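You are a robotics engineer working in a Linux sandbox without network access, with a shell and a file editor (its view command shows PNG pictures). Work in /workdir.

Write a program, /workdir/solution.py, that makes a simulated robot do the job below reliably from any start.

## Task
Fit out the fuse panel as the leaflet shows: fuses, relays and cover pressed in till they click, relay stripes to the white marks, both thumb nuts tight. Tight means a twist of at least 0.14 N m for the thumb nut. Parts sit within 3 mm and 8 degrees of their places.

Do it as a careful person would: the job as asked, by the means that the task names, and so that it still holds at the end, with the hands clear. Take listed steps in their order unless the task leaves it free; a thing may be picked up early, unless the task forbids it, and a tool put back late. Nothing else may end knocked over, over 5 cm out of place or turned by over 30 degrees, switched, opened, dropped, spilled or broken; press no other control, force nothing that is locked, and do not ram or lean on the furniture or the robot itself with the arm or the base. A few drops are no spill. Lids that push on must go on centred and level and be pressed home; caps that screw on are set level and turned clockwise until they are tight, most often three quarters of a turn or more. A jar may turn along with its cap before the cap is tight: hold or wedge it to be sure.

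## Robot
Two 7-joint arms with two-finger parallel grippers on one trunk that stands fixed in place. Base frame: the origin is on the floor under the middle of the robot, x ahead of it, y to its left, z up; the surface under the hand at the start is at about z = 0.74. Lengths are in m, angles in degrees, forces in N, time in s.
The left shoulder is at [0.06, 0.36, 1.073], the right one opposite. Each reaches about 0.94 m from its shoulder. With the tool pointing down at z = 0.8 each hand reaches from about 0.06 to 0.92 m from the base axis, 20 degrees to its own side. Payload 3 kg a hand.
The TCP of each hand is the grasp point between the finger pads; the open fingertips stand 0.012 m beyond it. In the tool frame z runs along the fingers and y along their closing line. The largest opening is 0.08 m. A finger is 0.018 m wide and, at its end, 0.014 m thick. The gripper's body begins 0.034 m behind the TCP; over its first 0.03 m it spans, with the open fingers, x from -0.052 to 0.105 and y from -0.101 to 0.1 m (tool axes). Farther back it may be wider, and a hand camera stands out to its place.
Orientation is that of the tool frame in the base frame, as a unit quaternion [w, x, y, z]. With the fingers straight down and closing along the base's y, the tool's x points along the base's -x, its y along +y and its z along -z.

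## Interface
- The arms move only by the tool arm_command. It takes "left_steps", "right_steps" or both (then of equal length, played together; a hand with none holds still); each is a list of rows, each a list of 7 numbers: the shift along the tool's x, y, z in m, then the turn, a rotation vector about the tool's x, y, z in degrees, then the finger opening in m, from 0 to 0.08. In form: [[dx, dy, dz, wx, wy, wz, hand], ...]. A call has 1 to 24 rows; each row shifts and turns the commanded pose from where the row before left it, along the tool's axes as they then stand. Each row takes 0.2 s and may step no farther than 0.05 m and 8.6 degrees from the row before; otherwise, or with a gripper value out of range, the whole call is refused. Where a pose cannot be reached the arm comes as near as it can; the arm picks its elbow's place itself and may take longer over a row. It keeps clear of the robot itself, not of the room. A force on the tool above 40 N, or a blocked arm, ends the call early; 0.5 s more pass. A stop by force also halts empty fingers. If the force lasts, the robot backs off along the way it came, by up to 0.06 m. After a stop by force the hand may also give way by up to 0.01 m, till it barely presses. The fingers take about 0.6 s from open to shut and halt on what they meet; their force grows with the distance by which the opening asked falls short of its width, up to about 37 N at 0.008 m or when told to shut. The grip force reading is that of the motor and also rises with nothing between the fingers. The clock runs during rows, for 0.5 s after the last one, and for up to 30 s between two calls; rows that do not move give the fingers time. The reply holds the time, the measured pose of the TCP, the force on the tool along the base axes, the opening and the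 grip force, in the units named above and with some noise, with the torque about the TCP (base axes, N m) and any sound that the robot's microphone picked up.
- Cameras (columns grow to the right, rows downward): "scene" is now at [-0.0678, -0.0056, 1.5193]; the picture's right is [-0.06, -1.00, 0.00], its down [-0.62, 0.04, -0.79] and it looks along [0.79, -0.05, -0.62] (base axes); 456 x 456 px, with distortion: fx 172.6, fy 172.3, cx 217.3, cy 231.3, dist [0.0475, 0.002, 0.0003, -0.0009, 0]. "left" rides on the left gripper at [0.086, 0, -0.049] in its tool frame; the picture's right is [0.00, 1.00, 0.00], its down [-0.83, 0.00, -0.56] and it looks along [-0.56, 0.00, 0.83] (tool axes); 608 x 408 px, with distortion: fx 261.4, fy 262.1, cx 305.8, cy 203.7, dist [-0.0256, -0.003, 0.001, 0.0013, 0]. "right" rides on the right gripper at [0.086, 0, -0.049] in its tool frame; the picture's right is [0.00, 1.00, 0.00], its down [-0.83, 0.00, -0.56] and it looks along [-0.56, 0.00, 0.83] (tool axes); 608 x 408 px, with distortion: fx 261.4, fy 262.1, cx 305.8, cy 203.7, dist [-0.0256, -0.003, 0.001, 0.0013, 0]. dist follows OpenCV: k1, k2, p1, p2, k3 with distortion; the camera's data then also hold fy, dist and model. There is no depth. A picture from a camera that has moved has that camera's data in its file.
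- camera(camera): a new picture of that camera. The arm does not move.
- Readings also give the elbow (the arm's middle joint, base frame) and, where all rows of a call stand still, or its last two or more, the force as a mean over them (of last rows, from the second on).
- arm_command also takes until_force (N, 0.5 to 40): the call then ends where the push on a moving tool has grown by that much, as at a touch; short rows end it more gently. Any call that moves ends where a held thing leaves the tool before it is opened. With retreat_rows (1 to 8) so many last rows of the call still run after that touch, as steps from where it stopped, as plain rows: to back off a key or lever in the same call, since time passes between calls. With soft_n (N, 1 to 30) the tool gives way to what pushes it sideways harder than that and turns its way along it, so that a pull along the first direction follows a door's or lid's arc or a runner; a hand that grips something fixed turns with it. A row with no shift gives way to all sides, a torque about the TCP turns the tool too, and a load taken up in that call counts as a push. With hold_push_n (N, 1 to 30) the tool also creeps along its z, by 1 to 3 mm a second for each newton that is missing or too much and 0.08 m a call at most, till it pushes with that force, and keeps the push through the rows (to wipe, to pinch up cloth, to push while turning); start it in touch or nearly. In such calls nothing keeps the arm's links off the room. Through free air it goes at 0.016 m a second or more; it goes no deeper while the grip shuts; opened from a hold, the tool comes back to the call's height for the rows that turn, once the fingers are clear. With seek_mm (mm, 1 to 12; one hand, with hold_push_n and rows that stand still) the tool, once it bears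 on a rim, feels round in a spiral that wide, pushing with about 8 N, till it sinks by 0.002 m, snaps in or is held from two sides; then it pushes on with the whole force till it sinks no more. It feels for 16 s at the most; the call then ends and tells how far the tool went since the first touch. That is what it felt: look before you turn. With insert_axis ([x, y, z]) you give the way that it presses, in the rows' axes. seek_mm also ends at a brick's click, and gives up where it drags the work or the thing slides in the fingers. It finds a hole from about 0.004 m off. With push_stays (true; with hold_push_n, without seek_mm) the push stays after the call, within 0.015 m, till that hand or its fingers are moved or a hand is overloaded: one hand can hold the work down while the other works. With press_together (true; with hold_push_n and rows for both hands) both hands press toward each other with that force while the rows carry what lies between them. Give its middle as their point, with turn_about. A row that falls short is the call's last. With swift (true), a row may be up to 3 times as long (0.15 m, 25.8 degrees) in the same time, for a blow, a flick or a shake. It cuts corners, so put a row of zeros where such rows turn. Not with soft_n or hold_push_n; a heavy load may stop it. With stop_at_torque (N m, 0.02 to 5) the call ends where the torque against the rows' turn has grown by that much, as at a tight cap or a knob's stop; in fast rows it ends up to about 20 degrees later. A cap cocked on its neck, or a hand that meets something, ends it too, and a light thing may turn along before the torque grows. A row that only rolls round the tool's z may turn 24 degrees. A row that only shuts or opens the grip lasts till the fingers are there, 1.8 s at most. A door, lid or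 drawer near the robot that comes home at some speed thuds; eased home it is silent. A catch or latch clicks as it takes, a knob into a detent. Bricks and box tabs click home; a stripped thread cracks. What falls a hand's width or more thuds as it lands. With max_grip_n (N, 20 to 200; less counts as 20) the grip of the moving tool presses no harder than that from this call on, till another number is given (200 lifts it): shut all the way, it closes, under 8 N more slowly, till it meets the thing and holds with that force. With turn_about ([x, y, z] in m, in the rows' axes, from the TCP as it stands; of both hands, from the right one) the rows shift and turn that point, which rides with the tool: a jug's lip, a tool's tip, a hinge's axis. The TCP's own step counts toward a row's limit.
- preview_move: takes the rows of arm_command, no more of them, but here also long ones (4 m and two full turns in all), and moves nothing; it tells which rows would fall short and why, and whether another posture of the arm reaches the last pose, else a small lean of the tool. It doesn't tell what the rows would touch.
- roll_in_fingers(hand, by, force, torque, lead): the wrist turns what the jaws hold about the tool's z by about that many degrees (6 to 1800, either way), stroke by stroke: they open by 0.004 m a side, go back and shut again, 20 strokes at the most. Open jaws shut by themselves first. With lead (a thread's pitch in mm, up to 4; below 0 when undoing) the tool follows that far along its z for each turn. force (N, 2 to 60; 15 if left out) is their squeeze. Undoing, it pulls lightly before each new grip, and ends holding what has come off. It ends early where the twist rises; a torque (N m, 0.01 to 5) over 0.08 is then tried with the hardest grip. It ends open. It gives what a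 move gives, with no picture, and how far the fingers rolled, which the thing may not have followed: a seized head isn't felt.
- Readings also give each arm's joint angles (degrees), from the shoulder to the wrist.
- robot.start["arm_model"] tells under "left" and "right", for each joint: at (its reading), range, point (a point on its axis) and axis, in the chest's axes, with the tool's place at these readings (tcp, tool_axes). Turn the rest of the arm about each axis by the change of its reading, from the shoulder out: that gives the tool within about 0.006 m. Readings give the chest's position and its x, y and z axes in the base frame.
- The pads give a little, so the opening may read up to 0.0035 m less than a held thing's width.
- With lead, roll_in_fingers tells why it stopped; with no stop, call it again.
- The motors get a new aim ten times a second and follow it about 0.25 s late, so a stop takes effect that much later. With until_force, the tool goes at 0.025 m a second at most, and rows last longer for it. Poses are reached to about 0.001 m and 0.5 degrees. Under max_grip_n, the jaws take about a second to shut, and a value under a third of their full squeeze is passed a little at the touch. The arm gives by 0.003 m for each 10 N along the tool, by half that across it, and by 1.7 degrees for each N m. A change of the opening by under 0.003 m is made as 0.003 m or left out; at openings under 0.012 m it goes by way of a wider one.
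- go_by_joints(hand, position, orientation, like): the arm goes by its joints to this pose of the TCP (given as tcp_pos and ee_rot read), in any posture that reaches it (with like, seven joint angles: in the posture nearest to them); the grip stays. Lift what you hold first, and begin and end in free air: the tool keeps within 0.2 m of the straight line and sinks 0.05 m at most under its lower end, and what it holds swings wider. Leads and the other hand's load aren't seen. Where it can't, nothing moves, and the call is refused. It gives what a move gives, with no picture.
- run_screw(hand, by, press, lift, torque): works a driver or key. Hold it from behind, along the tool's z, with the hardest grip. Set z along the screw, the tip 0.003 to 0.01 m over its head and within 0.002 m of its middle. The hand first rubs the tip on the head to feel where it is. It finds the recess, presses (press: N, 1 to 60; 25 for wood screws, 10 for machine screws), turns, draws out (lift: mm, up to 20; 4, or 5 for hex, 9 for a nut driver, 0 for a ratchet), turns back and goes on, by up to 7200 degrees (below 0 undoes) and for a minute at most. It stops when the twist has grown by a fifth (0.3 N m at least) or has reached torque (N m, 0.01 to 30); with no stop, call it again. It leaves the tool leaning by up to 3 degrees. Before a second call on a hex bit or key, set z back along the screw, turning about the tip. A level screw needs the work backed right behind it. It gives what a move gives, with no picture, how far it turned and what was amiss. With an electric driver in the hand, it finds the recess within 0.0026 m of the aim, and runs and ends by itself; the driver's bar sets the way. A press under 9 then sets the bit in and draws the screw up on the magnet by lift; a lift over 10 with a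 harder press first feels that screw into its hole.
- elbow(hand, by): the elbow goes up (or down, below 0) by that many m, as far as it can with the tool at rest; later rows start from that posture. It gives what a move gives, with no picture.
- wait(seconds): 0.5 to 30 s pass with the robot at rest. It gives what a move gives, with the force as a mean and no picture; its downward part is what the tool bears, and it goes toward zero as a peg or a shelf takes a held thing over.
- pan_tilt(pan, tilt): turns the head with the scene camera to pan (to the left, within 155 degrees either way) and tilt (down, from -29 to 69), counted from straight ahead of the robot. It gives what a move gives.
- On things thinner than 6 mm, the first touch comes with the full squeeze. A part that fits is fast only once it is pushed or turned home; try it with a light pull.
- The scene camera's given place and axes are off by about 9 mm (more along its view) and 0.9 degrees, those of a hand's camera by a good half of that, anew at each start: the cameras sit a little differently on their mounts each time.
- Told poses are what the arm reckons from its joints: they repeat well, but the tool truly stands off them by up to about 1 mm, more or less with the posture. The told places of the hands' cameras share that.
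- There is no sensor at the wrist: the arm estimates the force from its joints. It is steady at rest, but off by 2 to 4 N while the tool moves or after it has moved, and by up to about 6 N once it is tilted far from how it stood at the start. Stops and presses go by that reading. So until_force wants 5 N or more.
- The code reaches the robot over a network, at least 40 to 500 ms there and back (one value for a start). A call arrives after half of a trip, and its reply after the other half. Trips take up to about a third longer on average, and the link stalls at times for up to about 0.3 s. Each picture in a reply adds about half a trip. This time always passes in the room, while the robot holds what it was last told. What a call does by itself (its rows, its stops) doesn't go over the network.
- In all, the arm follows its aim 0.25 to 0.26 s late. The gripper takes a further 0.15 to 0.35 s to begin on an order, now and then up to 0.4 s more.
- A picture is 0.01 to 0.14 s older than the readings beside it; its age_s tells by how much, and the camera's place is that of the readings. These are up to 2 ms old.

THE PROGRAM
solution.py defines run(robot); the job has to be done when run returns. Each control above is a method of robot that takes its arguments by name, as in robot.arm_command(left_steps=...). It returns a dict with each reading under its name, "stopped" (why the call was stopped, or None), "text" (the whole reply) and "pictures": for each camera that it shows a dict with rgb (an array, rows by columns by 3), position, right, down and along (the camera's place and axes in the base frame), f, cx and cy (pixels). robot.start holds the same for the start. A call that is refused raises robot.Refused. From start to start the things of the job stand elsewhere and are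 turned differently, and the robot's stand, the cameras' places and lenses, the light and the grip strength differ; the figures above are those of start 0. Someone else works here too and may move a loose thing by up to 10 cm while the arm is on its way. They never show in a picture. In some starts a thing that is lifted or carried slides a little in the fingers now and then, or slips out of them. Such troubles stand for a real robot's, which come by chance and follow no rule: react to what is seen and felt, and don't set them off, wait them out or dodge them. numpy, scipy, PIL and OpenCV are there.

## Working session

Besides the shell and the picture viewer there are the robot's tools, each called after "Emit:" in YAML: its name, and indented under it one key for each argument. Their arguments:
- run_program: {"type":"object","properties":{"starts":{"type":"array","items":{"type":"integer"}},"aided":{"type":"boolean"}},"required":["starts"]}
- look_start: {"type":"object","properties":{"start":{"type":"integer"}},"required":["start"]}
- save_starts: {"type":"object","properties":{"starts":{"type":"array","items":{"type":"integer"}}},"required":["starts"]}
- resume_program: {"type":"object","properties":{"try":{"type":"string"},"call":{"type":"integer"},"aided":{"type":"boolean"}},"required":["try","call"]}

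Start 0 reads:
time_s: 0.0
left_tcp_pos: [0.5755, 0.1327, 1.0151]
left_ee_rot: [0.0, 0.001, 1.0, 0.0]
left_force: [0.0, 0.0, 0.0]
left_moment: [0.0, 0.0, 0.0]
left_grip_width: 0.0799
left_grip_force: 0.1
left_joint angles: [19.3, 6.0, 4.5, 119.6, -0.6, 54.4, 24.2]
left_elbow: [0.1661, 0.316, 1.3789]
right_tcp_pos: [0.5176, -0.2666, 1.0648]
right_ee_rot: [0.001, 0.0, 1.0, 0.0]
right_force: [0.0, 0.0, 0.0]
right_moment: [0.0, 0.0, 0.0]
right_grip_width: 0.0799
right_grip_force: 0.0
right_joint angles: [5.7, -13.4, 5.6, 134.5, 1.5, 58.8, 10.3]
right_elbow: [0.066, -0.3509, 1.399]
chest position: [-0.0, -0.0001, 1.0728]
chest axes: [[1.0, -0.0002, 0.0], [0.0002, 1.0, 0.0], [0.0, 0.0, 1.0]]
head pan, tilt: [-3.3, 38.1]
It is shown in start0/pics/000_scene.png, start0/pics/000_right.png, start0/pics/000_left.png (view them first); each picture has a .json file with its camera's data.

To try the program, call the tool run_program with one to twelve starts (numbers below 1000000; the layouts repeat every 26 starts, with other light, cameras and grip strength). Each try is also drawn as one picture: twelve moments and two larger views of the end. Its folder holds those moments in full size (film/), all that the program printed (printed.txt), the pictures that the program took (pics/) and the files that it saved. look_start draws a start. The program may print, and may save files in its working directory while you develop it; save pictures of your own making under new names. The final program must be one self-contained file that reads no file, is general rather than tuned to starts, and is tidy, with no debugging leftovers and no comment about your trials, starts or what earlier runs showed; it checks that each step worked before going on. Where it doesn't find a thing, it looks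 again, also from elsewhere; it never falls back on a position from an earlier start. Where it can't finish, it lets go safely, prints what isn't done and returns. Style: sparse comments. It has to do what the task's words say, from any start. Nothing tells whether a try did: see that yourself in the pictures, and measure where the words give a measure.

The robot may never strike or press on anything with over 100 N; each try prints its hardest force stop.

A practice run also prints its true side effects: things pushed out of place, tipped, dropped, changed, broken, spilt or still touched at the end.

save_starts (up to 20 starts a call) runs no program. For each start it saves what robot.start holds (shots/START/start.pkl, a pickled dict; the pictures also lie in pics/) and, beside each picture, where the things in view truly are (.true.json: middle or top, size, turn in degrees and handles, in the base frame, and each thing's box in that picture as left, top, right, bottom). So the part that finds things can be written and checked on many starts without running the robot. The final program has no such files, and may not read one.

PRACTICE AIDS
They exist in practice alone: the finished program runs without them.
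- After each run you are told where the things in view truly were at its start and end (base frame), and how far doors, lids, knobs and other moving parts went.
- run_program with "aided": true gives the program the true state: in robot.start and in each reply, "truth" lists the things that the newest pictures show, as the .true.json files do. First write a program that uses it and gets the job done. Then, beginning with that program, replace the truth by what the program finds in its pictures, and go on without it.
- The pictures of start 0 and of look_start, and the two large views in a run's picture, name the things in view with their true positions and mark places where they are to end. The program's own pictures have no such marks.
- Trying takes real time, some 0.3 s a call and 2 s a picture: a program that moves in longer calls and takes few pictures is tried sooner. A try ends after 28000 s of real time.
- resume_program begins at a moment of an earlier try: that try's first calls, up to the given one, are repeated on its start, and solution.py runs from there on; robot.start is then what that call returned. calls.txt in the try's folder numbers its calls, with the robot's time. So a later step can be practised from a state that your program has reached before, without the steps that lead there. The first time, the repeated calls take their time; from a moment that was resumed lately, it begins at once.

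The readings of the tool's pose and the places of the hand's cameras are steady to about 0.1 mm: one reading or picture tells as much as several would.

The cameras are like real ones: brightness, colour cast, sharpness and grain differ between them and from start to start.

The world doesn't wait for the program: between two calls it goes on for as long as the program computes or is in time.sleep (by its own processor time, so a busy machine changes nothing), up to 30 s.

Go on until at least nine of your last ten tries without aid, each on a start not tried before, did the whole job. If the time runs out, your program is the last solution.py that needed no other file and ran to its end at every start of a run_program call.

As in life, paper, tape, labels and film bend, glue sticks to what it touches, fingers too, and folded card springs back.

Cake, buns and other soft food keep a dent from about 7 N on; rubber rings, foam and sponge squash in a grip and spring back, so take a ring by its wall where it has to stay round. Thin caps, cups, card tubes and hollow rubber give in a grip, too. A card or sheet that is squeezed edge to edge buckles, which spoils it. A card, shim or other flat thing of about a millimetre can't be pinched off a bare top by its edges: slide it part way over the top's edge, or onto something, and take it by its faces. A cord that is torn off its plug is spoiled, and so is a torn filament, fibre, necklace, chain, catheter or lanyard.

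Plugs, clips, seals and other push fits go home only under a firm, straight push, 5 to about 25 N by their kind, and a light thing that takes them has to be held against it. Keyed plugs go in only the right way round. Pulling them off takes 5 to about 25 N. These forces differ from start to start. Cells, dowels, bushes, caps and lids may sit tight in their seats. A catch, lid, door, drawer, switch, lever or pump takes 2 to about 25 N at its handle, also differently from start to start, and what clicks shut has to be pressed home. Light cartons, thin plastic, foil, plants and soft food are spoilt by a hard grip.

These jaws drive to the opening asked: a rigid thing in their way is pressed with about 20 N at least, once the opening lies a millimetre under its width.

```bash
cd /workdir; ls -laR . | head -50; cat start0/pics/*.json
```

```text
.:
total 16
drwxr-xr-x  4 agent agent 4096 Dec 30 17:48 .
drwxr-xr-x 22 root  root  4096 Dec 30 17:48 ..
drwxr-xr-x  2 agent agent 4096 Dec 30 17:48 pics
drwxr-xr-x  3 agent agent 4096 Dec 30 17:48 start0

./pics:
total 8
drwxr-xr-x 2 agent agent 4096 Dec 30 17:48 .
drwxr-xr-x 4 agent agent 4096 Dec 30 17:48 ..

./start0:
total 12
drwxr-xr-x 3 agent agent 4096 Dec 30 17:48 .
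drwxr-xr-x 4 agent agent 4096 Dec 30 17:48 ..
drwxr-xr-x 2 agent agent 4096 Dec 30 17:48 pics

./start0/pics:
total 1072
drwxr-xr-x 2 agent agent   4096 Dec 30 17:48 .
drwxr-xr-x 3 agent agent   4096 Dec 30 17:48 ..
-rw-r--r-- 1 agent agent    273 Jan  1  1970 000_left.json
-rw-r--r-- 1 agent agent 414895 Jan  1  1970 000_left.png
-rw-r--r-- 1 agent agent    271 Jan  1  1970 000_right.json
-rw-r--r-- 1 agent agent 354034 Jan  1  1970 000_right.png
-rw-r--r-- 1 agent agent    277 Jan  1  1970 000_scene.json
-rw-r--r-- 1 agent agent 299402 Jan  1  1970 000_scene.png
{"position": [0.4893, 0.1337, 1.063], "right": [0.0016, 1.0, -0.0005], "down": [0.8263, -0.0011, 0.5632], "along": [0.5632, -0.0013, -0.8263], "f": 261.4, "cx": 305.8, "cy": 203.7, "fy": 262.1, "dist": [-0.0256, -0.003, 0.001, 0.0013, 0], "model": "radial", "age_s": 0.097}{"position": [0.4309, -0.2674, 1.1139], "right": [0.0005, 1.0, -0.0007], "down": [0.8255, 0.0, 0.5644], "along": [0.5644, -0.0009, -0.8255], "f": 261.4, "cx": 305.8, "cy": 203.7, "fy": 262.1, "dist": [-0.0256, -0.003, 0.001, 0.0013, 0], "model": "radial", "age_s": 0.111}{"position": [-0.0678, -0.0056, 1.5193], "right": [-0.0584, -0.9983, 0.0], "down": [-0.6158, 0.0361, -0.7871], "along": [0.7857, -0.046, -0.6169], "f": 172.6, "cx": 217.3, "cy": 231.3, "fy": 172.3, "dist": [0.0475, 0.002, 0.0003, -0.0009, 0], "model": "radial", "age_s": 0.095}
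```

View /workdir/start0/pics/000_scene.png

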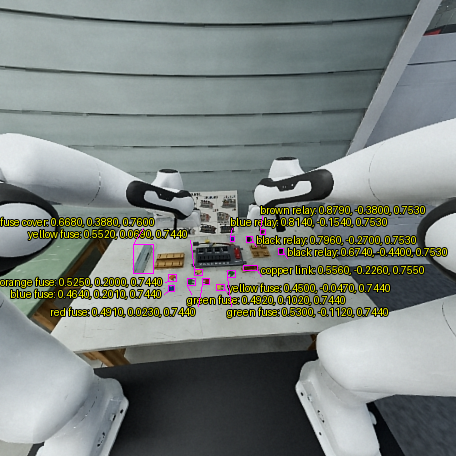

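View /workdir/start0/pics/000_right.png

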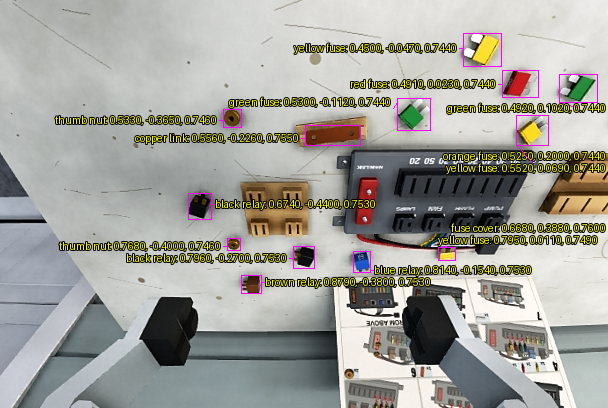

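View /workdir/start0/pics/000_left.png

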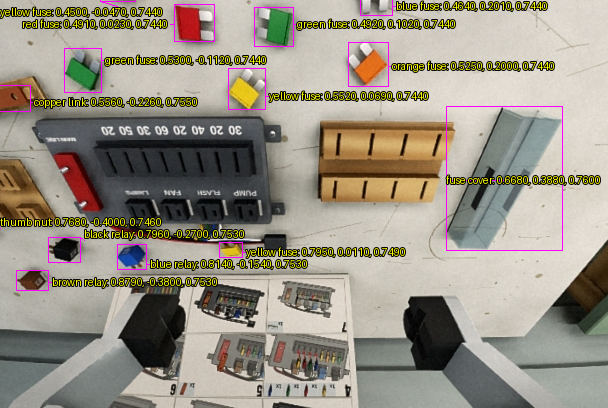

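Emit:
save_starts:
  starts: [0,1,2,3,4,5,6,7,8,9,10,11,12]

```text
shots/0: start.pkl, pics/000_scene.true.json, pics/000_right.true.json, pics/000_left.true.json
shots/1: start.pkl, pics/000_scene.true.json, pics/000_right.true.json, pics/000_left.true.json
shots/2: start.pkl, pics/000_scene.true.json, pics/000_right.true.json, pics/000_left.true.json
shots/3: start.pkl, pics/000_scene.true.json, pics/000_right.true.json, pics/000_left.true.json
shots/4: start.pkl, pics/000_scene.true.json, pics/000_right.true.json, pics/000_left.true.json
shots/5: start.pkl, pics/000_scene.true.json, pics/000_right.true.json, pics/000_left.true.json
shots/6: start.pkl, pics/000_scene.true.json, pics/000_right.true.json, pics/000_left.true.json
shots/7: start.pkl, pics/000_scene.true.json, pics/000_right.true.json, pics/000_left.true.json
shots/8: start.pkl, pics/000_scene.true.json, pics/000_right.true.json, pics/000_left.true.json
shots/9: start.pkl, pics/000_scene.true.json, pics/000_right.true.json, pics/000_left.true.json
shots/10: start.pkl, pics/000_scene.true.json, pics/000_right.true.json, pics/000_left.true.json
shots/11: start.pkl, pics/000_scene.true.json, pics/000_right.true.json, pics/000_left.true.json
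shots/12: start.pkl, pics/000_scene.true.json, pics/000_right.true.json, pics/000_left.true.json
```

Emit:
look_start:
  start: 1

```text
time_s: 0.0
left_tcp_pos: [0.4679, 0.2997, 1.0113]
left_ee_rot: [0.0, 0.0, 1.0, 0.0]
left_force: [0.0, 0.0, 0.0]
left_moment: [0.0, 0.0, 0.0]
left_grip_width: 0.08
left_grip_force: 0.0
left_joint angles: [3.8, -19.0, 4.5, 148.4, 1.9, 50.5, 6.9]
left_elbow: [0.0339, 0.3549, 1.3989]
right_tcp_pos: [0.6143, -0.1179, 0.9919]
right_ee_rot: [0.0, 0.0, 1.0, 0.0]
right_force: [0.0, 0.0, 0.0]
right_moment: [0.0, 0.0, 0.0]
right_grip_width: 0.08
right_grip_force: 0.1
right_joint angles: [18.6, 14.4, 5.3, 111.8, -1.6, 53.8, 24.7]
right_elbow: [0.2069, -0.3021, 1.359]
chest position: [0.0001, 0.0, 1.073]
chest axes: [[1.0, -0.0002, 0.0], [0.0002, 1.0, 0.0], [0.0, 0.0, 1.0]]
head pan, tilt: [1.8, 46.9]
pictures: runs/002_start1/pics/000_scene.png, runs/002_start1/pics/000_right.png, runs/002_start1/pics/000_left.png
```

```bash
cd /workdir; ls -R shots/0 runs; cat shots/0/pics/000_left.true.json; echo; python3 -c "
import pickle
d=pickle.load(open('shots/0/start.pkl','rb'))
for k,v in d.items():
    if k=='pictures':
        for c,p in v.items(): print(c,{a:(b.shape if hasattr(b,'shape') else b) for a,b in p.items()})
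    else: print(k,v)
"; nproc; free -g; python3 -V; pip list 2>/dev/null
```

```text
runs:
002_start1

runs/002_start1:
pics

runs/002_start1/pics:
000_left.json
000_left.png
000_right.json
000_right.png
000_scene.json
000_scene.png

shots/0:
pics
start.pkl

shots/0/pics:
000_left.json
000_left.png
000_left.true.json
000_right.json
000_right.png
000_right.true.json
000_scene.json
000_scene.png
000_scene.true.json
{"time_s": 0.0, "things": [{"name": "copper link", "centre": [0.556, -0.226, 0.755], "size": [0.02, 0.076, 0.003], "yaw": 7.0, "tilt": 0, "foot_top_z": [0.754, 0.757], "box": [-10, 85, 30, 111]}, {"name": "green fuse", "centre": [0.492, 0.102, 0.744], "size": [0.009, 0.029, 0.034], "yaw": -103.0, "tilt": 88, "foot_top_z": [0.739, 0.749], "box": [254, 7, 293, 46]}, {"name": "yellow fuse", "centre": [0.795, 0.011, 0.749], "size": [0.009, 0.029, 0.034], "yaw": -16.0, "tilt": 100, "foot_top_z": [0.74, 0.758], "box": [219, 242, 242, 257]}, {"name": "orange fuse", "centre": [0.525, 0.2, 0.744], "size": [0.009, 0.029, 0.034], "yaw": -134.0, "tilt": 88, "foot_top_z": [0.739, 0.749], "box": [348, 42, 388, 86]}, {"name": "yellow fuse", "centre": [0.45, -0.047, 0.744], "size": [0.009, 0.029, 0.034], "yaw": -106.0, "tilt": 88, "foot_top_z": [0.739, 0.749], "box": [100, -14, 135, 1]}, {"name": "blue fuse", "centre": [0.464, 0.201, 0.744], "size": [0.009, 0.029, 0.034], "yaw": 6.0, "tilt": 88, "foot_top_z": [0.739, 0.749], "box": [360, -18, 392, 15]}, {"name": "green fuse", "centre": [0.53, -0.112, 0.744], "size": [0.009, 0.029, 0.034], "yaw": 139.0, "tilt": 88, "foot_top_z": [0.739, 0.749], "box": [64, 48, 101, 92]}, {"name": "red fuse", "centre": [0.491, 0.023, 0.744], "size": [0.009, 0.029, 0.034], "yaw": 84.0, "tilt": 88, "foot_top_z": [0.739, 0.749], "box": [174, 4, 214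, 41]}, {"name": "yellow fuse", "centre": [0.552, 0.069, 0.744], "size": [0.009, 0.029, 0.034], "yaw": 139.0, "tilt": 88, "foot_top_z": [0.739, 0.749], "box": [228, 68, 265, 109]}, {"name": "black relay", "centre": [0.796, -0.27, 0.753], "size": [0.026, 0.026, 0.036], "yaw": -111.0, "tilt": 90, "foot_top_z": [0.74, 0.766], "box": [48, 237, 80, 262]}, {"name": "blue relay", "centre": [0.814, -0.154, 0.753], "size": [0.026, 0.026, 0.036], "yaw": 15.0, "tilt": 90, "foot_top_z": [0.74, 0.766], "box": [117, 244, 146, 269]}, {"name": "black relay", "centre": [0.674, -0.44, 0.753], "size": [0.026, 0.026, 0.036], "yaw": 157.0, "tilt": 90, "foot_top_z": [0.74, 0.766]}, {"name": "brown relay", "centre": [0.879, -0.38, 0.753], "size": [0.026, 0.026, 0.036], "yaw": -90.0, "tilt": 90, "foot_top_z": [0.74, 0.766], "box": [16, 270, 48, 290]}, {"name": "thumb nut", "centre": [0.533, -0.365, 0.746], "size": [0.021, 0.021, 0.013], "yaw": -87.0, "tilt": 0, "foot_top_z": [0.74, 0.753]}, {"name": "thumb nut", "centre": [0.768, -0.4, 0.746], "size": [0.021, 0.021, 0.013], "yaw": 92.0, "tilt": 0, "foot_top_z": [0.74, 0.753], "box": [-12, 227, -6, 239]}, {"name": "fuse cover", "centre": [0.668, 0.388, 0.76], "size": [0.193, 0.045, 0.04], "yaw": -3.0, "tilt": 0, "foot_top_z": [0.74, 0.78], "box": [446, 106, 562, 250]}]}
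stopped None
text time_s: 0.0
left_tcp_pos: [0.5755, 0.1327, 1.0151]
left_ee_rot: [0.0, 0.001, 1.0, 0.0]
left_force: [0.0, 0.0, 0.0]
left_moment: [0.0, 0.0, 0.0]
left_grip_width: 0.0799
left_grip_force: 0.1
left_joint angles: [19.3, 6.0, 4.5, 119.6, -0.6, 54.4, 24.2]
left_elbow: [0.1661, 0.316, 1.3789]
right_tcp_pos: [0.5176, -0.2666, 1.0648]
right_ee_rot: [0.001, 0.0, 1.0, 0.0]
right_force: [0.0, 0.0, 0.0]
right_moment: [0.0, 0.0, 0.0]
right_grip_width: 0.0799
right_grip_force: 0.0
right_joint angles: [5.7, -13.4, 5.6, 134.5, 1.5, 58.8, 10.3]
right_elbow: [0.066, -0.3509, 1.399]
chest position: [-0.0, -0.0001, 1.0728]
chest axes: [[1.0, -0.0002, 0.0], [0.0002, 1.0, 0.0], [0.0, 0.0, 1.0]]
head pan, tilt: [-3.3, 38.1]
time_s 0.0
left_tcp_pos [0.5755, 0.1327, 1.0151]
left_ee_rot [0.0, 0.001, 1.0, 0.0]
left_force [0.0, 0.0, 0.0]
left_moment [0.0, 0.0, 0.0]
left_grip_width 0.0799
left_grip_force 0.1
left_joint angles [19.3, 6.0, 4.5, 119.6, -0.6, 54.4, 24.2]
left_elbow [0.1661, 0.316, 1.3789]
right_tcp_pos [0.5176, -0.2666, 1.0648]
right_ee_rot [0.001, 0.0, 1.0, 0.0]
right_force [0.0, 0.0, 0.0]
right_moment [0.0, 0.0, 0.0]
right_grip_width 0.0799
right_grip_force 0.0
right_joint angles [5.7, -13.4, 5.6, 134.5, 1.5, 58.8, 10.3]
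right_elbow [0.066, -0.3509, 1.399]
chest position [-0.0, -0.0001, 1.0728]
chest axes [[1.0, -0.0002, 0.0], [0.0002, 1.0, 0.0], [0.0, 0.0, 1.0]]
head pan, tilt [-3.3, 38.1]
scene {'position': (3,), 'right': (3,), 'down': (3,), 'along': (3,), 'f': 172.6, 'cx': 217.3, 'cy': 231.3, 'fy': 172.3, 'dist': (5,), 'model': 'radial', 'age_s': 0.095, 'rgb': (456, 456, 3)}
right {'position': (3,), 'right': (3,), 'down': (3,), 'along': (3,), 'f': 261.4, 'cx': 305.8, 'cy': 203.7, 'fy': 262.1, 'dist': (5,), 'model': 'radial', 'age_s': 0.111, 'rgb': (408, 608, 3)}
left {'position': (3,), 'right': (3,), 'down': (3,), 'along': (3,), 'f': 261.4, 'cx': 305.8, 'cy': 203.7, 'fy': 262.1, 'dist': (5,), 'model': 'radial', 'age_s': 0.097, 'rgb': (408, 608, 3)}
arm_model {'left': {'at': [19.34, 6.01, 4.55, 119.61, -0.62, 54.42, 24.18], 'range': [[-164.0, 164.0], [-99.0, 99.0], [-164.0, 164.0], [6.0, 174.0], [-164.0, 164.0], [-33.0, 179.0], [-209.0, 119.0]], 'point': [[0.06, 0.36, 0.0], [0.06, 0.36, 0.0], [0.0912, 0.349, 0.3143], [0.1662, 0.3158, 0.3057], [0.4951, 0.1688, 0.1492], [0.4951, 0.1688, 0.1492], [0.5754, 0.1328, 0.0421]], 'axis': [[0.0, 0.0, -1.0], [0.3312, 0.9436, 0.0], [-0.0988, 0.0347, -0.9945], [0.4046, 0.9145, -0.0083], [-0.7416, 0.3334, 0.5822], [0.4104, 0.9119, 0.0005], [0.0001, -0.0006, 1.0]], 'slides': [False, False, False, False, False, False, False], 'tcp': [0.5754, 0.1329, -0.0579], 'tool_axes': [[-1.0, 0.0008, 0.0001], [0.0008, 1.0, 0.0006], [-0.0001, 0.0006, -1.0]]}, 'right': {'at': [5.71, -13.43, 5.59, 134.47, 1.52, 58.8, 10.33], 'range': [[-164.0, 164.0], [-99.0, 99.0], [-164.0, 164.0], [6.0, 174.0], [-164.0, 164.0], [-33.0, 179.0], [-209.0, 119.0]], 'point': [[0.06, -0.36, 0.0], [0.06, -0.36, 0.0], [-0.013, -0.3673, 0.3074], [0.0656, -0.3514, 0.3264], [0.4306, -0.2824, 0.1987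], [0.4306, -0.2824, 0.1987], [0.5174, -0.2665, 0.0919]], 'axis': [[0.0, 0.0, 1.0], [-0.0995, 0.995, 0.0], [-0.2311, -0.0231, 0.9727], [-0.1933, 0.9809, -0.0226], [0.8423, 0.1541, -0.5164], [-0.1799, 0.9837, 0.0001], [0.0018, 0.0004, -1.0]], 'slides': [False, False, False, False, False, False, False], 'tcp': [0.5175, -0.2665, -0.0081], 'tool_axes': [[-1.0, -0.0006, -0.0018], [-0.0006, 1.0, 0.0004], [0.0018, 0.0004, -1.0]]}}
2
               total        used        free      shared  buff/cache   available
Mem:               3           0           3           0           0           3
Swap:              0           0           0
Python 3.13.15
```

View /workdir/runs/002_start1/pics/000_right.png

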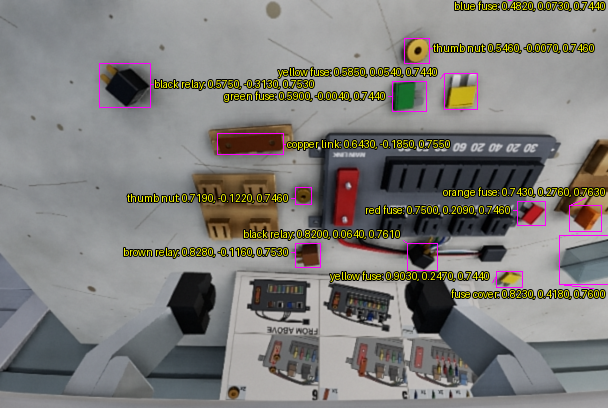

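View /workdir/runs/002_start1/pics/000_scene.png

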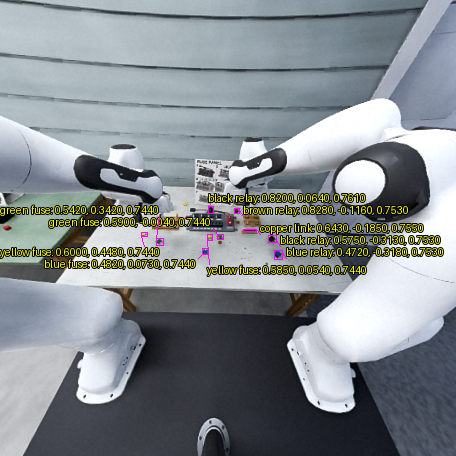

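```bash
cd /workdir; mkdir -p tmp; cat > tmp/sheet.py <<'E'
import pickle,sys,numpy as np,cv2,json
for grp,name in (((0,1,2,3),'a'),((4,5,6,7),'b'),((8,9,10,11),'c')):
    rows=[]
    for s in grp:
        d=pickle.load(open(f'shots/{s}/start.pkl','rb'))
        rows.append(np.hstack([d['pictures'][c]['rgb'][::-1,::-1] for c in ('left','right')]))
    cv2.imwrite(f'tmp/sheet_{name}.png',np.vstack(rows)[...,::-1])
for s in range(13):
    th={}
    for c in ('scene','left','right'):
        for t in json.load(open(f'shots/{s}/pics/000_{c}.true.json'))['things']:
            th[(t['name'],tuple(t['centre']))]=t
    print('--',s,len(th))
    for k in sorted(th):
        t=th[k];print('  ',t['name'],t['centre'],t['yaw'],t['tilt'],t['foot_top_z'],{a:b for a,b in t.items() if a not in('name','centre','yaw','tilt','foot_top_z','size','box')} or '')
E
python3 tmp/sheet.py
```

```text
-- 0 16
   black relay [0.674, -0.44, 0.753] 157.0 90 [0.74, 0.766] 
   black relay [0.796, -0.27, 0.753] -111.0 90 [0.74, 0.766] 
   blue fuse [0.464, 0.201, 0.744] 6.0 88 [0.739, 0.749] 
   blue relay [0.814, -0.154, 0.753] 15.0 90 [0.74, 0.766] 
   brown relay [0.879, -0.38, 0.753] -90.0 90 [0.74, 0.766] 
   copper link [0.556, -0.226, 0.755] 7.0 0 [0.754, 0.757] 
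   fuse cover [0.668, 0.388, 0.76] -3.0 0 [0.74, 0.78] 
   green fuse [0.492, 0.102, 0.744] -103.0 88 [0.739, 0.749] 
   green fuse [0.53, -0.112, 0.744] 139.0 88 [0.739, 0.749] 
   orange fuse [0.525, 0.2, 0.744] -134.0 88 [0.739, 0.749] 
   red fuse [0.491, 0.023, 0.744] 84.0 88 [0.739, 0.749] 
   thumb nut [0.533, -0.365, 0.746] -87.0 0 [0.74, 0.753] 
   thumb nut [0.768, -0.4, 0.746] 92.0 0 [0.74, 0.753] 
   yellow fuse [0.45, -0.047, 0.744] -106.0 88 [0.739, 0.749] 
   yellow fuse [0.552, 0.069, 0.744] 139.0 88 [0.739, 0.749] 
   yellow fuse [0.795, 0.011, 0.749] -16.0 100 [0.74, 0.758] 
-- 1 16
   black relay [0.575, -0.313, 0.753] -140.0 90 [0.74, 0.766] 
   black relay [0.82, 0.064, 0.761] -40.0 91 [0.747, 0.774] 
   blue fuse [0.482, 0.073, 0.744] 0.0 88 [0.739, 0.749] 
   blue relay [0.472, -0.318, 0.753] 35.0 90 [0.74, 0.766] 
   brown relay [0.828, -0.116, 0.753] -82.0 90 [0.74, 0.766] 
   copper link [0.643, -0.185, 0.755] 4.0 0 [0.754, 0.757] 
   fuse cover [0.823, 0.418, 0.76] -72.0 0 [0.74, 0.78] 
   green fuse [0.542, 0.342, 0.744] -127.0 88 [0.739, 0.749] 
   green fuse [0.59, -0.004, 0.744] 97.0 88 [0.739, 0.749] 
   orange fuse [0.743, 0.276, 0.763] 94.0 0 [0.745, 0.78] 
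   red fuse [0.75, 0.209, 0.746] 166.0 88 [0.739, 0.754] 
   thumb nut [0.546, -0.007, 0.746] 9.0 0 [0.74, 0.753] 
   thumb nut [0.719, -0.122, 0.746] 13.0 0 [0.74, 0.753] 
   yellow fuse [0.585, 0.054, 0.744] -174.0 88 [0.739, 0.749] 
   yellow fuse [0.6, 0.448, 0.744] -74.0 88 [0.739, 0.749] 
   yellow fuse [0.903, 0.247, 0.744] -16.0 88 [0.739, 0.749] 
-- 2 16
   black relay [0.51, -0.172, 0.753] -68.0 90 [0.74, 0.766] 
   black relay [0.785, -0.049, 0.759] -8.0 103 [0.74, 0.778] 
   blue fuse [0.599, 0.161, 0.747] 99.0 89 [0.739, 0.755] 
   blue relay [0.676, -0.422, 0.753] -81.0 90 [0.74, 0.766] 
   brown relay [0.512, 0.015, 0.753] -5.0 90 [0.74, 0.766] 
   copper link [0.584, -0.275, 0.755] 2.0 0 [0.754, 0.757] 
   fuse cover [0.932, 0.332, 0.76] 163.0 0 [0.74, 0.78] 
   green fuse [0.426, 0.223, 0.744] 34.0 88 [0.739, 0.749] 
   green fuse [0.756, 0.113, 0.744] 97.0 88 [0.739, 0.749] 
   orange fuse [0.755, 0.267, 0.744] -53.0 88 [0.739, 0.749] 
   red fuse [0.5, 0.102, 0.744] -155.0 88 [0.739, 0.749] 
   thumb nut [0.436, -0.309, 0.746] 34.0 0 [0.74, 0.753] 
   thumb nut [0.47, -0.062, 0.746] -56.0 0 [0.74, 0.753] 
   yellow fuse [0.497, 0.19, 0.744] -51.0 88 [0.739, 0.749] 
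   yellow fuse [0.759, 0.058, 0.748] 68.0 104 [0.74, 0.757] 
   yellow fuse [0.832, 0.253, 0.744] -2.0 88 [0.739, 0.749] 
-- 3 16
   black relay [0.416, -0.195, 0.753] -13.0 90 [0.74, 0.766] 
   black relay [0.758, -0.022, 0.753] -13.0 90 [0.74, 0.766] 
   blue fuse [0.484, 0.04, 0.744] -120.0 88 [0.739, 0.749] 
   blue relay [0.526, -0.065, 0.753] 176.0 90 [0.74, 0.766] 
   brown relay [0.452, -0.088, 0.753] -136.0 90 [0.74, 0.766] 
   copper link [0.6, -0.242, 0.755] 1.0 0 [0.754, 0.757] 
   fuse cover [0.811, 0.295, 0.76] -95.0 0 [0.74, 0.78] 
   green fuse [0.562, 0.006, 0.744] 45.0 88 [0.739, 0.749] 
   green fuse [0.738, 0.211, 0.744] -70.0 88 [0.739, 0.749] 
   orange fuse [0.573, 0.299, 0.745] 180.0 90 [0.74, 0.749] 
   red fuse [0.658, 0.16, 0.744] -131.0 88 [0.739, 0.749] 
   thumb nut [0.496, -0.256, 0.746] -63.0 0 [0.74, 0.753] 
   thumb nut [0.786, -0.201, 0.746] -168.0 0 [0.74, 0.753] 
   yellow fuse [0.509, 0.191, 0.744] -31.0 88 [0.739, 0.749] 
   yellow fuse [0.519, 0.268, 0.744] -128.0 88 [0.739, 0.749] 
   yellow fuse [0.721, 0.477, 0.744] 81.0 88 [0.739, 0.749] 
-- 4 16
   black relay [0.558, -0.28, 0.753] -174.0 90 [0.74, 0.766] 
   black relay [0.811, -0.109, 0.753] -158.0 90 [0.74, 0.766] 
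   blue fuse [0.555, -0.177, 0.744] -109.0 88 [0.739, 0.749] 
   blue relay [0.648, -0.411, 0.756] -149.0 100 [0.74, 0.772] 
   brown relay [0.783, -0.49, 0.753] -63.0 90 [0.74, 0.766] 
   copper link [0.553, -0.372, 0.755] 23.0 0 [0.754, 0.757] 
   fuse cover [0.758, 0.204, 0.76] -98.0 0 [0.74, 0.78] 
   green fuse [0.836, 0.05, 0.744] -6.0 88 [0.739, 0.749] 
   green fuse [0.856, 0.156, 0.744] 36.0 88 [0.739, 0.749] 
   orange fuse [0.535, 0.219, 0.744] 135.0 88 [0.739, 0.749] 
   red fuse [0.541, 0.307, 0.744] -174.0 88 [0.739, 0.749] 
   thumb nut [0.642, -0.268, 0.746] 36.0 0 [0.74, 0.753] 
   thumb nut [0.813, -0.311, 0.746] -39.0 0 [0.74, 0.753] 
   yellow fuse [0.674, 0.076, 0.744] 70.0 88 [0.739, 0.749] 
   yellow fuse [0.794, -0.002, 0.748] 1.0 66 [0.736, 0.76] 
   yellow fuse [0.83, -0.042, 0.744] -180.0 88 [0.739, 0.749] 
-- 5 16
   black relay [0.58, -0.481, 0.753] -130.0 90 [0.74, 0.766] 
   black relay [0.652, -0.425, 0.753] -118.0 90 [0.74, 0.766] 
   blue fuse [0.762, 0.105, 0.75] 97.0 110 [0.74, 0.76] 
   blue relay [0.819, -0.097, 0.753] 25.0 90 [0.74, 0.766] 
   brown relay [0.487, -0.105, 0.753] -83.0 90 [0.74, 0.766] 
   copper link [0.544, -0.27, 0.755] 38.0 0 [0.754, 0.757] 
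   fuse cover [0.866, 0.364, 0.76] -140.0 0 [0.74, 0.78] 
   green fuse [0.492, 0.083, 0.744] 101.0 88 [0.739, 0.749] 
   green fuse [0.783, 0.181, 0.744] -78.0 88 [0.739, 0.749] 
   orange fuse [0.547, 0.305, 0.744] -131.0 88 [0.739, 0.749] 
   red fuse [0.693, 0.161, 0.745] 156.0 77 [0.737, 0.753] 
   thumb nut [0.829, -0.143, 0.746] 88.0 0 [0.74, 0.753] 
   thumb nut [0.848, -0.295, 0.746] 9.0 0 [0.74, 0.753] 
   yellow fuse [0.472, 0.188, 0.744] -124.0 88 [0.739, 0.749] 
   yellow fuse [0.557, 0.01, 0.744] -52.0 88 [0.739, 0.749] 
   yellow fuse [0.832, 0.014, 0.744] -4.0 88 [0.739, 0.749] 
-- 6 16
   black relay [0.781, -0.113, 0.753] -42.0 90 [0.74, 0.766] 
   black relay [0.786, -0.011, 0.759] -25.0 112 [0.74, 0.777] 
   blue fuse [0.706, 0.485, 0.744] -179.0 88 [0.739, 0.749] 
   blue relay [0.52, -0.256, 0.753] 174.0 90 [0.74, 0.766] 
   brown relay [0.775, -0.381, 0.753] -126.0 90 [0.74, 0.766] 
   copper link [0.457, -0.141, 0.755] 7.0 0 [0.754, 0.757] 
   fuse cover [0.864, 0.351, 0.76] -139.0 0 [0.74, 0.78] 
   green fuse [0.527, 0.296, 0.744] 3.0 88 [0.739, 0.749] 
   green fuse [0.547, 0.095, 0.744] -103.0 88 [0.739, 0.749] 
   orange fuse [0.778, 0.123, 0.75] 176.0 85 [0.738, 0.761] 
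   red fuse [0.421, 0.278, 0.744] 99.0 88 [0.739, 0.749] 
   thumb nut [0.598, -0.133, 0.746] 12.0 0 [0.74, 0.753] 
   thumb nut [0.677, -0.447, 0.746] -147.0 0 [0.74, 0.753] 
   yellow fuse [0.483, 0.098, 0.744] 116.0 88 [0.739, 0.749] 
   yellow fuse [0.514, 0.173, 0.744] -104.0 88 [0.739, 0.749] 
   yellow fuse [0.743, 0.253, 0.744] -35.0 88 [0.739, 0.749] 
-- 7 16
   black relay [0.471, -0.072, 0.753] -171.0 90 [0.74, 0.766] 
   black relay [0.801, -0.152, 0.753] -54.0 90 [0.74, 0.766] 
   blue fuse [0.542, 0.038, 0.744] -103.0 88 [0.739, 0.749] 
   blue relay [0.846, -0.267, 0.753] -132.0 90 [0.74, 0.766] 
   brown relay [0.702, -0.381, 0.753] -94.0 90 [0.74, 0.766] 
   copper link [0.577, -0.276, 0.755] 3.0 0 [0.754, 0.757] 
   fuse cover [0.93, 0.301, 0.76] -169.0 0 [0.74, 0.78] 
   green fuse [0.424, 0.066, 0.744] 110.0 88 [0.739, 0.749] 
   green fuse [0.827, 0.072, 0.744] -108.0 88 [0.739, 0.749] 
   orange fuse [0.656, 0.173, 0.746] -78.0 84 [0.738, 0.754] 
   red fuse [0.777, 0.389, 0.744] 131.0 88 [0.739, 0.749] 
   thumb nut [0.504, -0.026, 0.746] -172.0 0 [0.74, 0.753] 
   thumb nut [0.541, -0.381, 0.746] 30.0 0 [0.74, 0.753] 
   yellow fuse [0.488, 0.224, 0.744] 71.0 88 [0.739, 0.749] 
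   yellow fuse [0.751, 0.156, 0.744] -2.0 88 [0.739, 0.749] 
   yellow fuse [0.788, -0.024, 0.75] -5.0 101 [0.74, 0.759] 
-- 8 16
   black relay [0.494, -0.401, 0.753] -142.0 90 [0.74, 0.766] 
   black relay [0.813, -0.242, 0.753] 153.0 90 [0.74, 0.766] 
   blue fuse [0.534, -0.033, 0.744] -66.0 88 [0.739, 0.749] 
   blue relay [0.506, -0.165, 0.753] -1.0 90 [0.74, 0.766] 
   brown relay [0.657, -0.544, 0.753] 107.0 90 [0.74, 0.766] 
   copper link [0.577, -0.283, 0.755] -29.0 0 [0.754, 0.757] 
   fuse cover [0.87, 0.197, 0.76] -2.0 0 [0.74, 0.78] 
   green fuse [0.577, 0.402, 0.744] 116.0 88 [0.739, 0.749] 
   green fuse [0.706, 0.352, 0.744] 180.0 88 [0.739, 0.749] 
   orange fuse [0.503, -0.092, 0.744] 153.0 88 [0.739, 0.749] 
   red fuse [0.818, 0.11, 0.744] 74.0 88 [0.739, 0.749] 
   thumb nut [0.75, -0.431, 0.746] -83.0 0 [0.74, 0.753] 
   thumb nut [0.804, -0.193, 0.746] 67.0 0 [0.74, 0.753] 
   yellow fuse [0.534, 0.106, 0.744] 144.0 88 [0.739, 0.749] 
   yellow fuse [0.649, 0.111, 0.744] 61.0 88 [0.739, 0.749] 
   yellow fuse [0.778, 0.306, 0.744] 101.0 88 [0.739, 0.749] 
-- 9 16
   black relay [0.472, -0.076, 0.753] 113.0 90 [0.74, 0.766] 
   black relay [0.829, -0.211, 0.753] -83.0 90 [0.74, 0.766] 
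   blue fuse [0.449, 0.042, 0.744] 72.0 88 [0.739, 0.749] 
   blue relay [0.803, -0.091, 0.753] 9.0 90 [0.74, 0.766] 
   brown relay [0.783, 0.087, 0.761] -5.0 90 [0.747, 0.774] 
   copper link [0.584, -0.19, 0.755] 12.0 0 [0.754, 0.757] 
   fuse cover [0.77, 0.338, 0.76] -88.0 0 [0.74, 0.78] 
   green fuse [0.5, -0.007, 0.744] -100.0 88 [0.739, 0.749] 
   green fuse [0.885, 0.295, 0.744] 79.0 88 [0.739, 0.749] 
   orange fuse [0.505, 0.461, 0.744] -76.0 88 [0.739, 0.749] 
   red fuse [0.666, 0.213, 0.744] 58.0 88 [0.739, 0.749] 
   thumb nut [0.382, -0.179, 0.746] -31.0 0 [0.74, 0.753] 
   thumb nut [0.486, -0.196, 0.746] -39.0 0 [0.74, 0.753] 
   yellow fuse [0.437, 0.361, 0.744] -136.0 88 [0.739, 0.749] 
   yellow fuse [0.499, 0.229, 0.744] 116.0 88 [0.739, 0.749] 
   yellow fuse [0.62, 0.539, 0.744] 40.0 88 [0.739, 0.749] 
-- 10 16
   black relay [0.641, -0.271, 0.753] 77.0 90 [0.74, 0.766] 
   black relay [0.856, -0.223, 0.753] -114.0 90 [0.74, 0.766] 
   blue fuse [0.726, 0.156, 0.744] 163.0 88 [0.739, 0.749] 
   blue relay [0.63, -0.33, 0.753] 49.0 90 [0.74, 0.766] 
   brown relay [0.699, -0.376, 0.753] -31.0 90 [0.74, 0.766] 
   copper link [0.512, -0.129, 0.755] 17.0 0 [0.754, 0.757] 
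   fuse cover [0.795, 0.318, 0.76] -87.0 0 [0.74, 0.78] 
   green fuse [0.564, 0.159, 0.744] -29.0 88 [0.739, 0.749] 
   green fuse [0.613, 0.391, 0.744] 73.0 88 [0.739, 0.749] 
   orange fuse [0.47, 0.215, 0.744] 39.0 88 [0.739, 0.749] 
   red fuse [0.79, 0.183, 0.744] 127.0 88 [0.739, 0.749] 
   thumb nut [0.545, -0.251, 0.746] -10.0 0 [0.74, 0.753] 
   thumb nut [0.856, -0.455, 0.746] 91.0 0 [0.74, 0.753] 
   yellow fuse [0.539, 0.276, 0.744] 98.0 88 [0.739, 0.749] 
   yellow fuse [0.866, 0.221, 0.744] -44.0 88 [0.739, 0.749] 
   yellow fuse [0.93, 0.259, 0.744] -10.0 88 [0.739, 0.749] 
-- 11 16
   black relay [0.576, -0.32, 0.753] -78.0 90 [0.74, 0.766] 
   black relay [0.59, -0.17, 0.753] 68.0 90 [0.74, 0.766] 
   blue fuse [0.423, 0.37, 0.744] 141.0 88 [0.739, 0.749] 
   blue relay [0.798, -0.352, 0.753] 108.0 90 [0.74, 0.766] 
   brown relay [0.789, -0.054, 0.753] -70.0 90 [0.74, 0.766] 
   copper link [0.483, -0.113, 0.755] -9.0 0 [0.754, 0.757] 
   fuse cover [0.598, 0.502, 0.76] -177.0 0 [0.74, 0.78] 
   green fuse [0.505, 0.159, 0.744] -136.0 88 [0.739, 0.749] 
   green fuse [0.538, 0.095, 0.744] 52.0 88 [0.739, 0.749] 
   orange fuse [0.666, 0.209, 0.744] -78.0 88 [0.739, 0.749] 
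   red fuse [0.532, 0.333, 0.744] -31.0 88 [0.739, 0.749] 
   thumb nut [0.486, 0.043, 0.746] 161.0 0 [0.74, 0.753] 
   thumb nut [0.771, -0.125, 0.746] 60.0 0 [0.74, 0.753] 
   yellow fuse [0.728, 0.257, 0.744] 167.0 88 [0.739, 0.749] 
   yellow fuse [0.823, 0.329, 0.744] -140.0 88 [0.739, 0.749] 
   yellow fuse [0.842, 0.23, 0.744] 176.0 88 [0.739, 0.749] 
-- 12 16
   black relay [0.702, -0.37, 0.753] 119.0 90 [0.74, 0.766] 
   black relay [0.841, -0.403, 0.753] 123.0 90 [0.74, 0.766] 
   blue fuse [0.602, 0.045, 0.744] 114.0 88 [0.739, 0.749] 
   blue relay [0.816, -0.27, 0.753] 115.0 90 [0.74, 0.766] 
   brown relay [0.596, -0.113, 0.753] -79.0 90 [0.74, 0.766] 
   copper link [0.522, -0.188, 0.755] 19.0 0 [0.754, 0.757] 
   fuse cover [0.84, 0.343, 0.76] 77.0 0 [0.74, 0.78] 
   green fuse [0.81, 0.016, 0.749] -101.0 107 [0.74, 0.758] 
   green fuse [0.87, 0.207, 0.744] 23.0 88 [0.739, 0.749] 
   orange fuse [0.552, 0.163, 0.744] -95.0 88 [0.739, 0.749] 
   red fuse [0.656, 0.42, 0.744] 71.0 88 [0.739, 0.749] 
   thumb nut [0.532, -0.301, 0.746] 173.0 0 [0.74, 0.753] 
   thumb nut [0.695, -0.481, 0.746] 175.0 0 [0.74, 0.753] 
   yellow fuse [0.559, -0.016, 0.744] 59.0 88 [0.739, 0.749] 
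   yellow fuse [0.794, 0.167, 0.744] -24.0 88 [0.739, 0.749] 
   yellow fuse [0.806, 0.073, 0.744] -95.0 88 [0.739, 0.749] 
```

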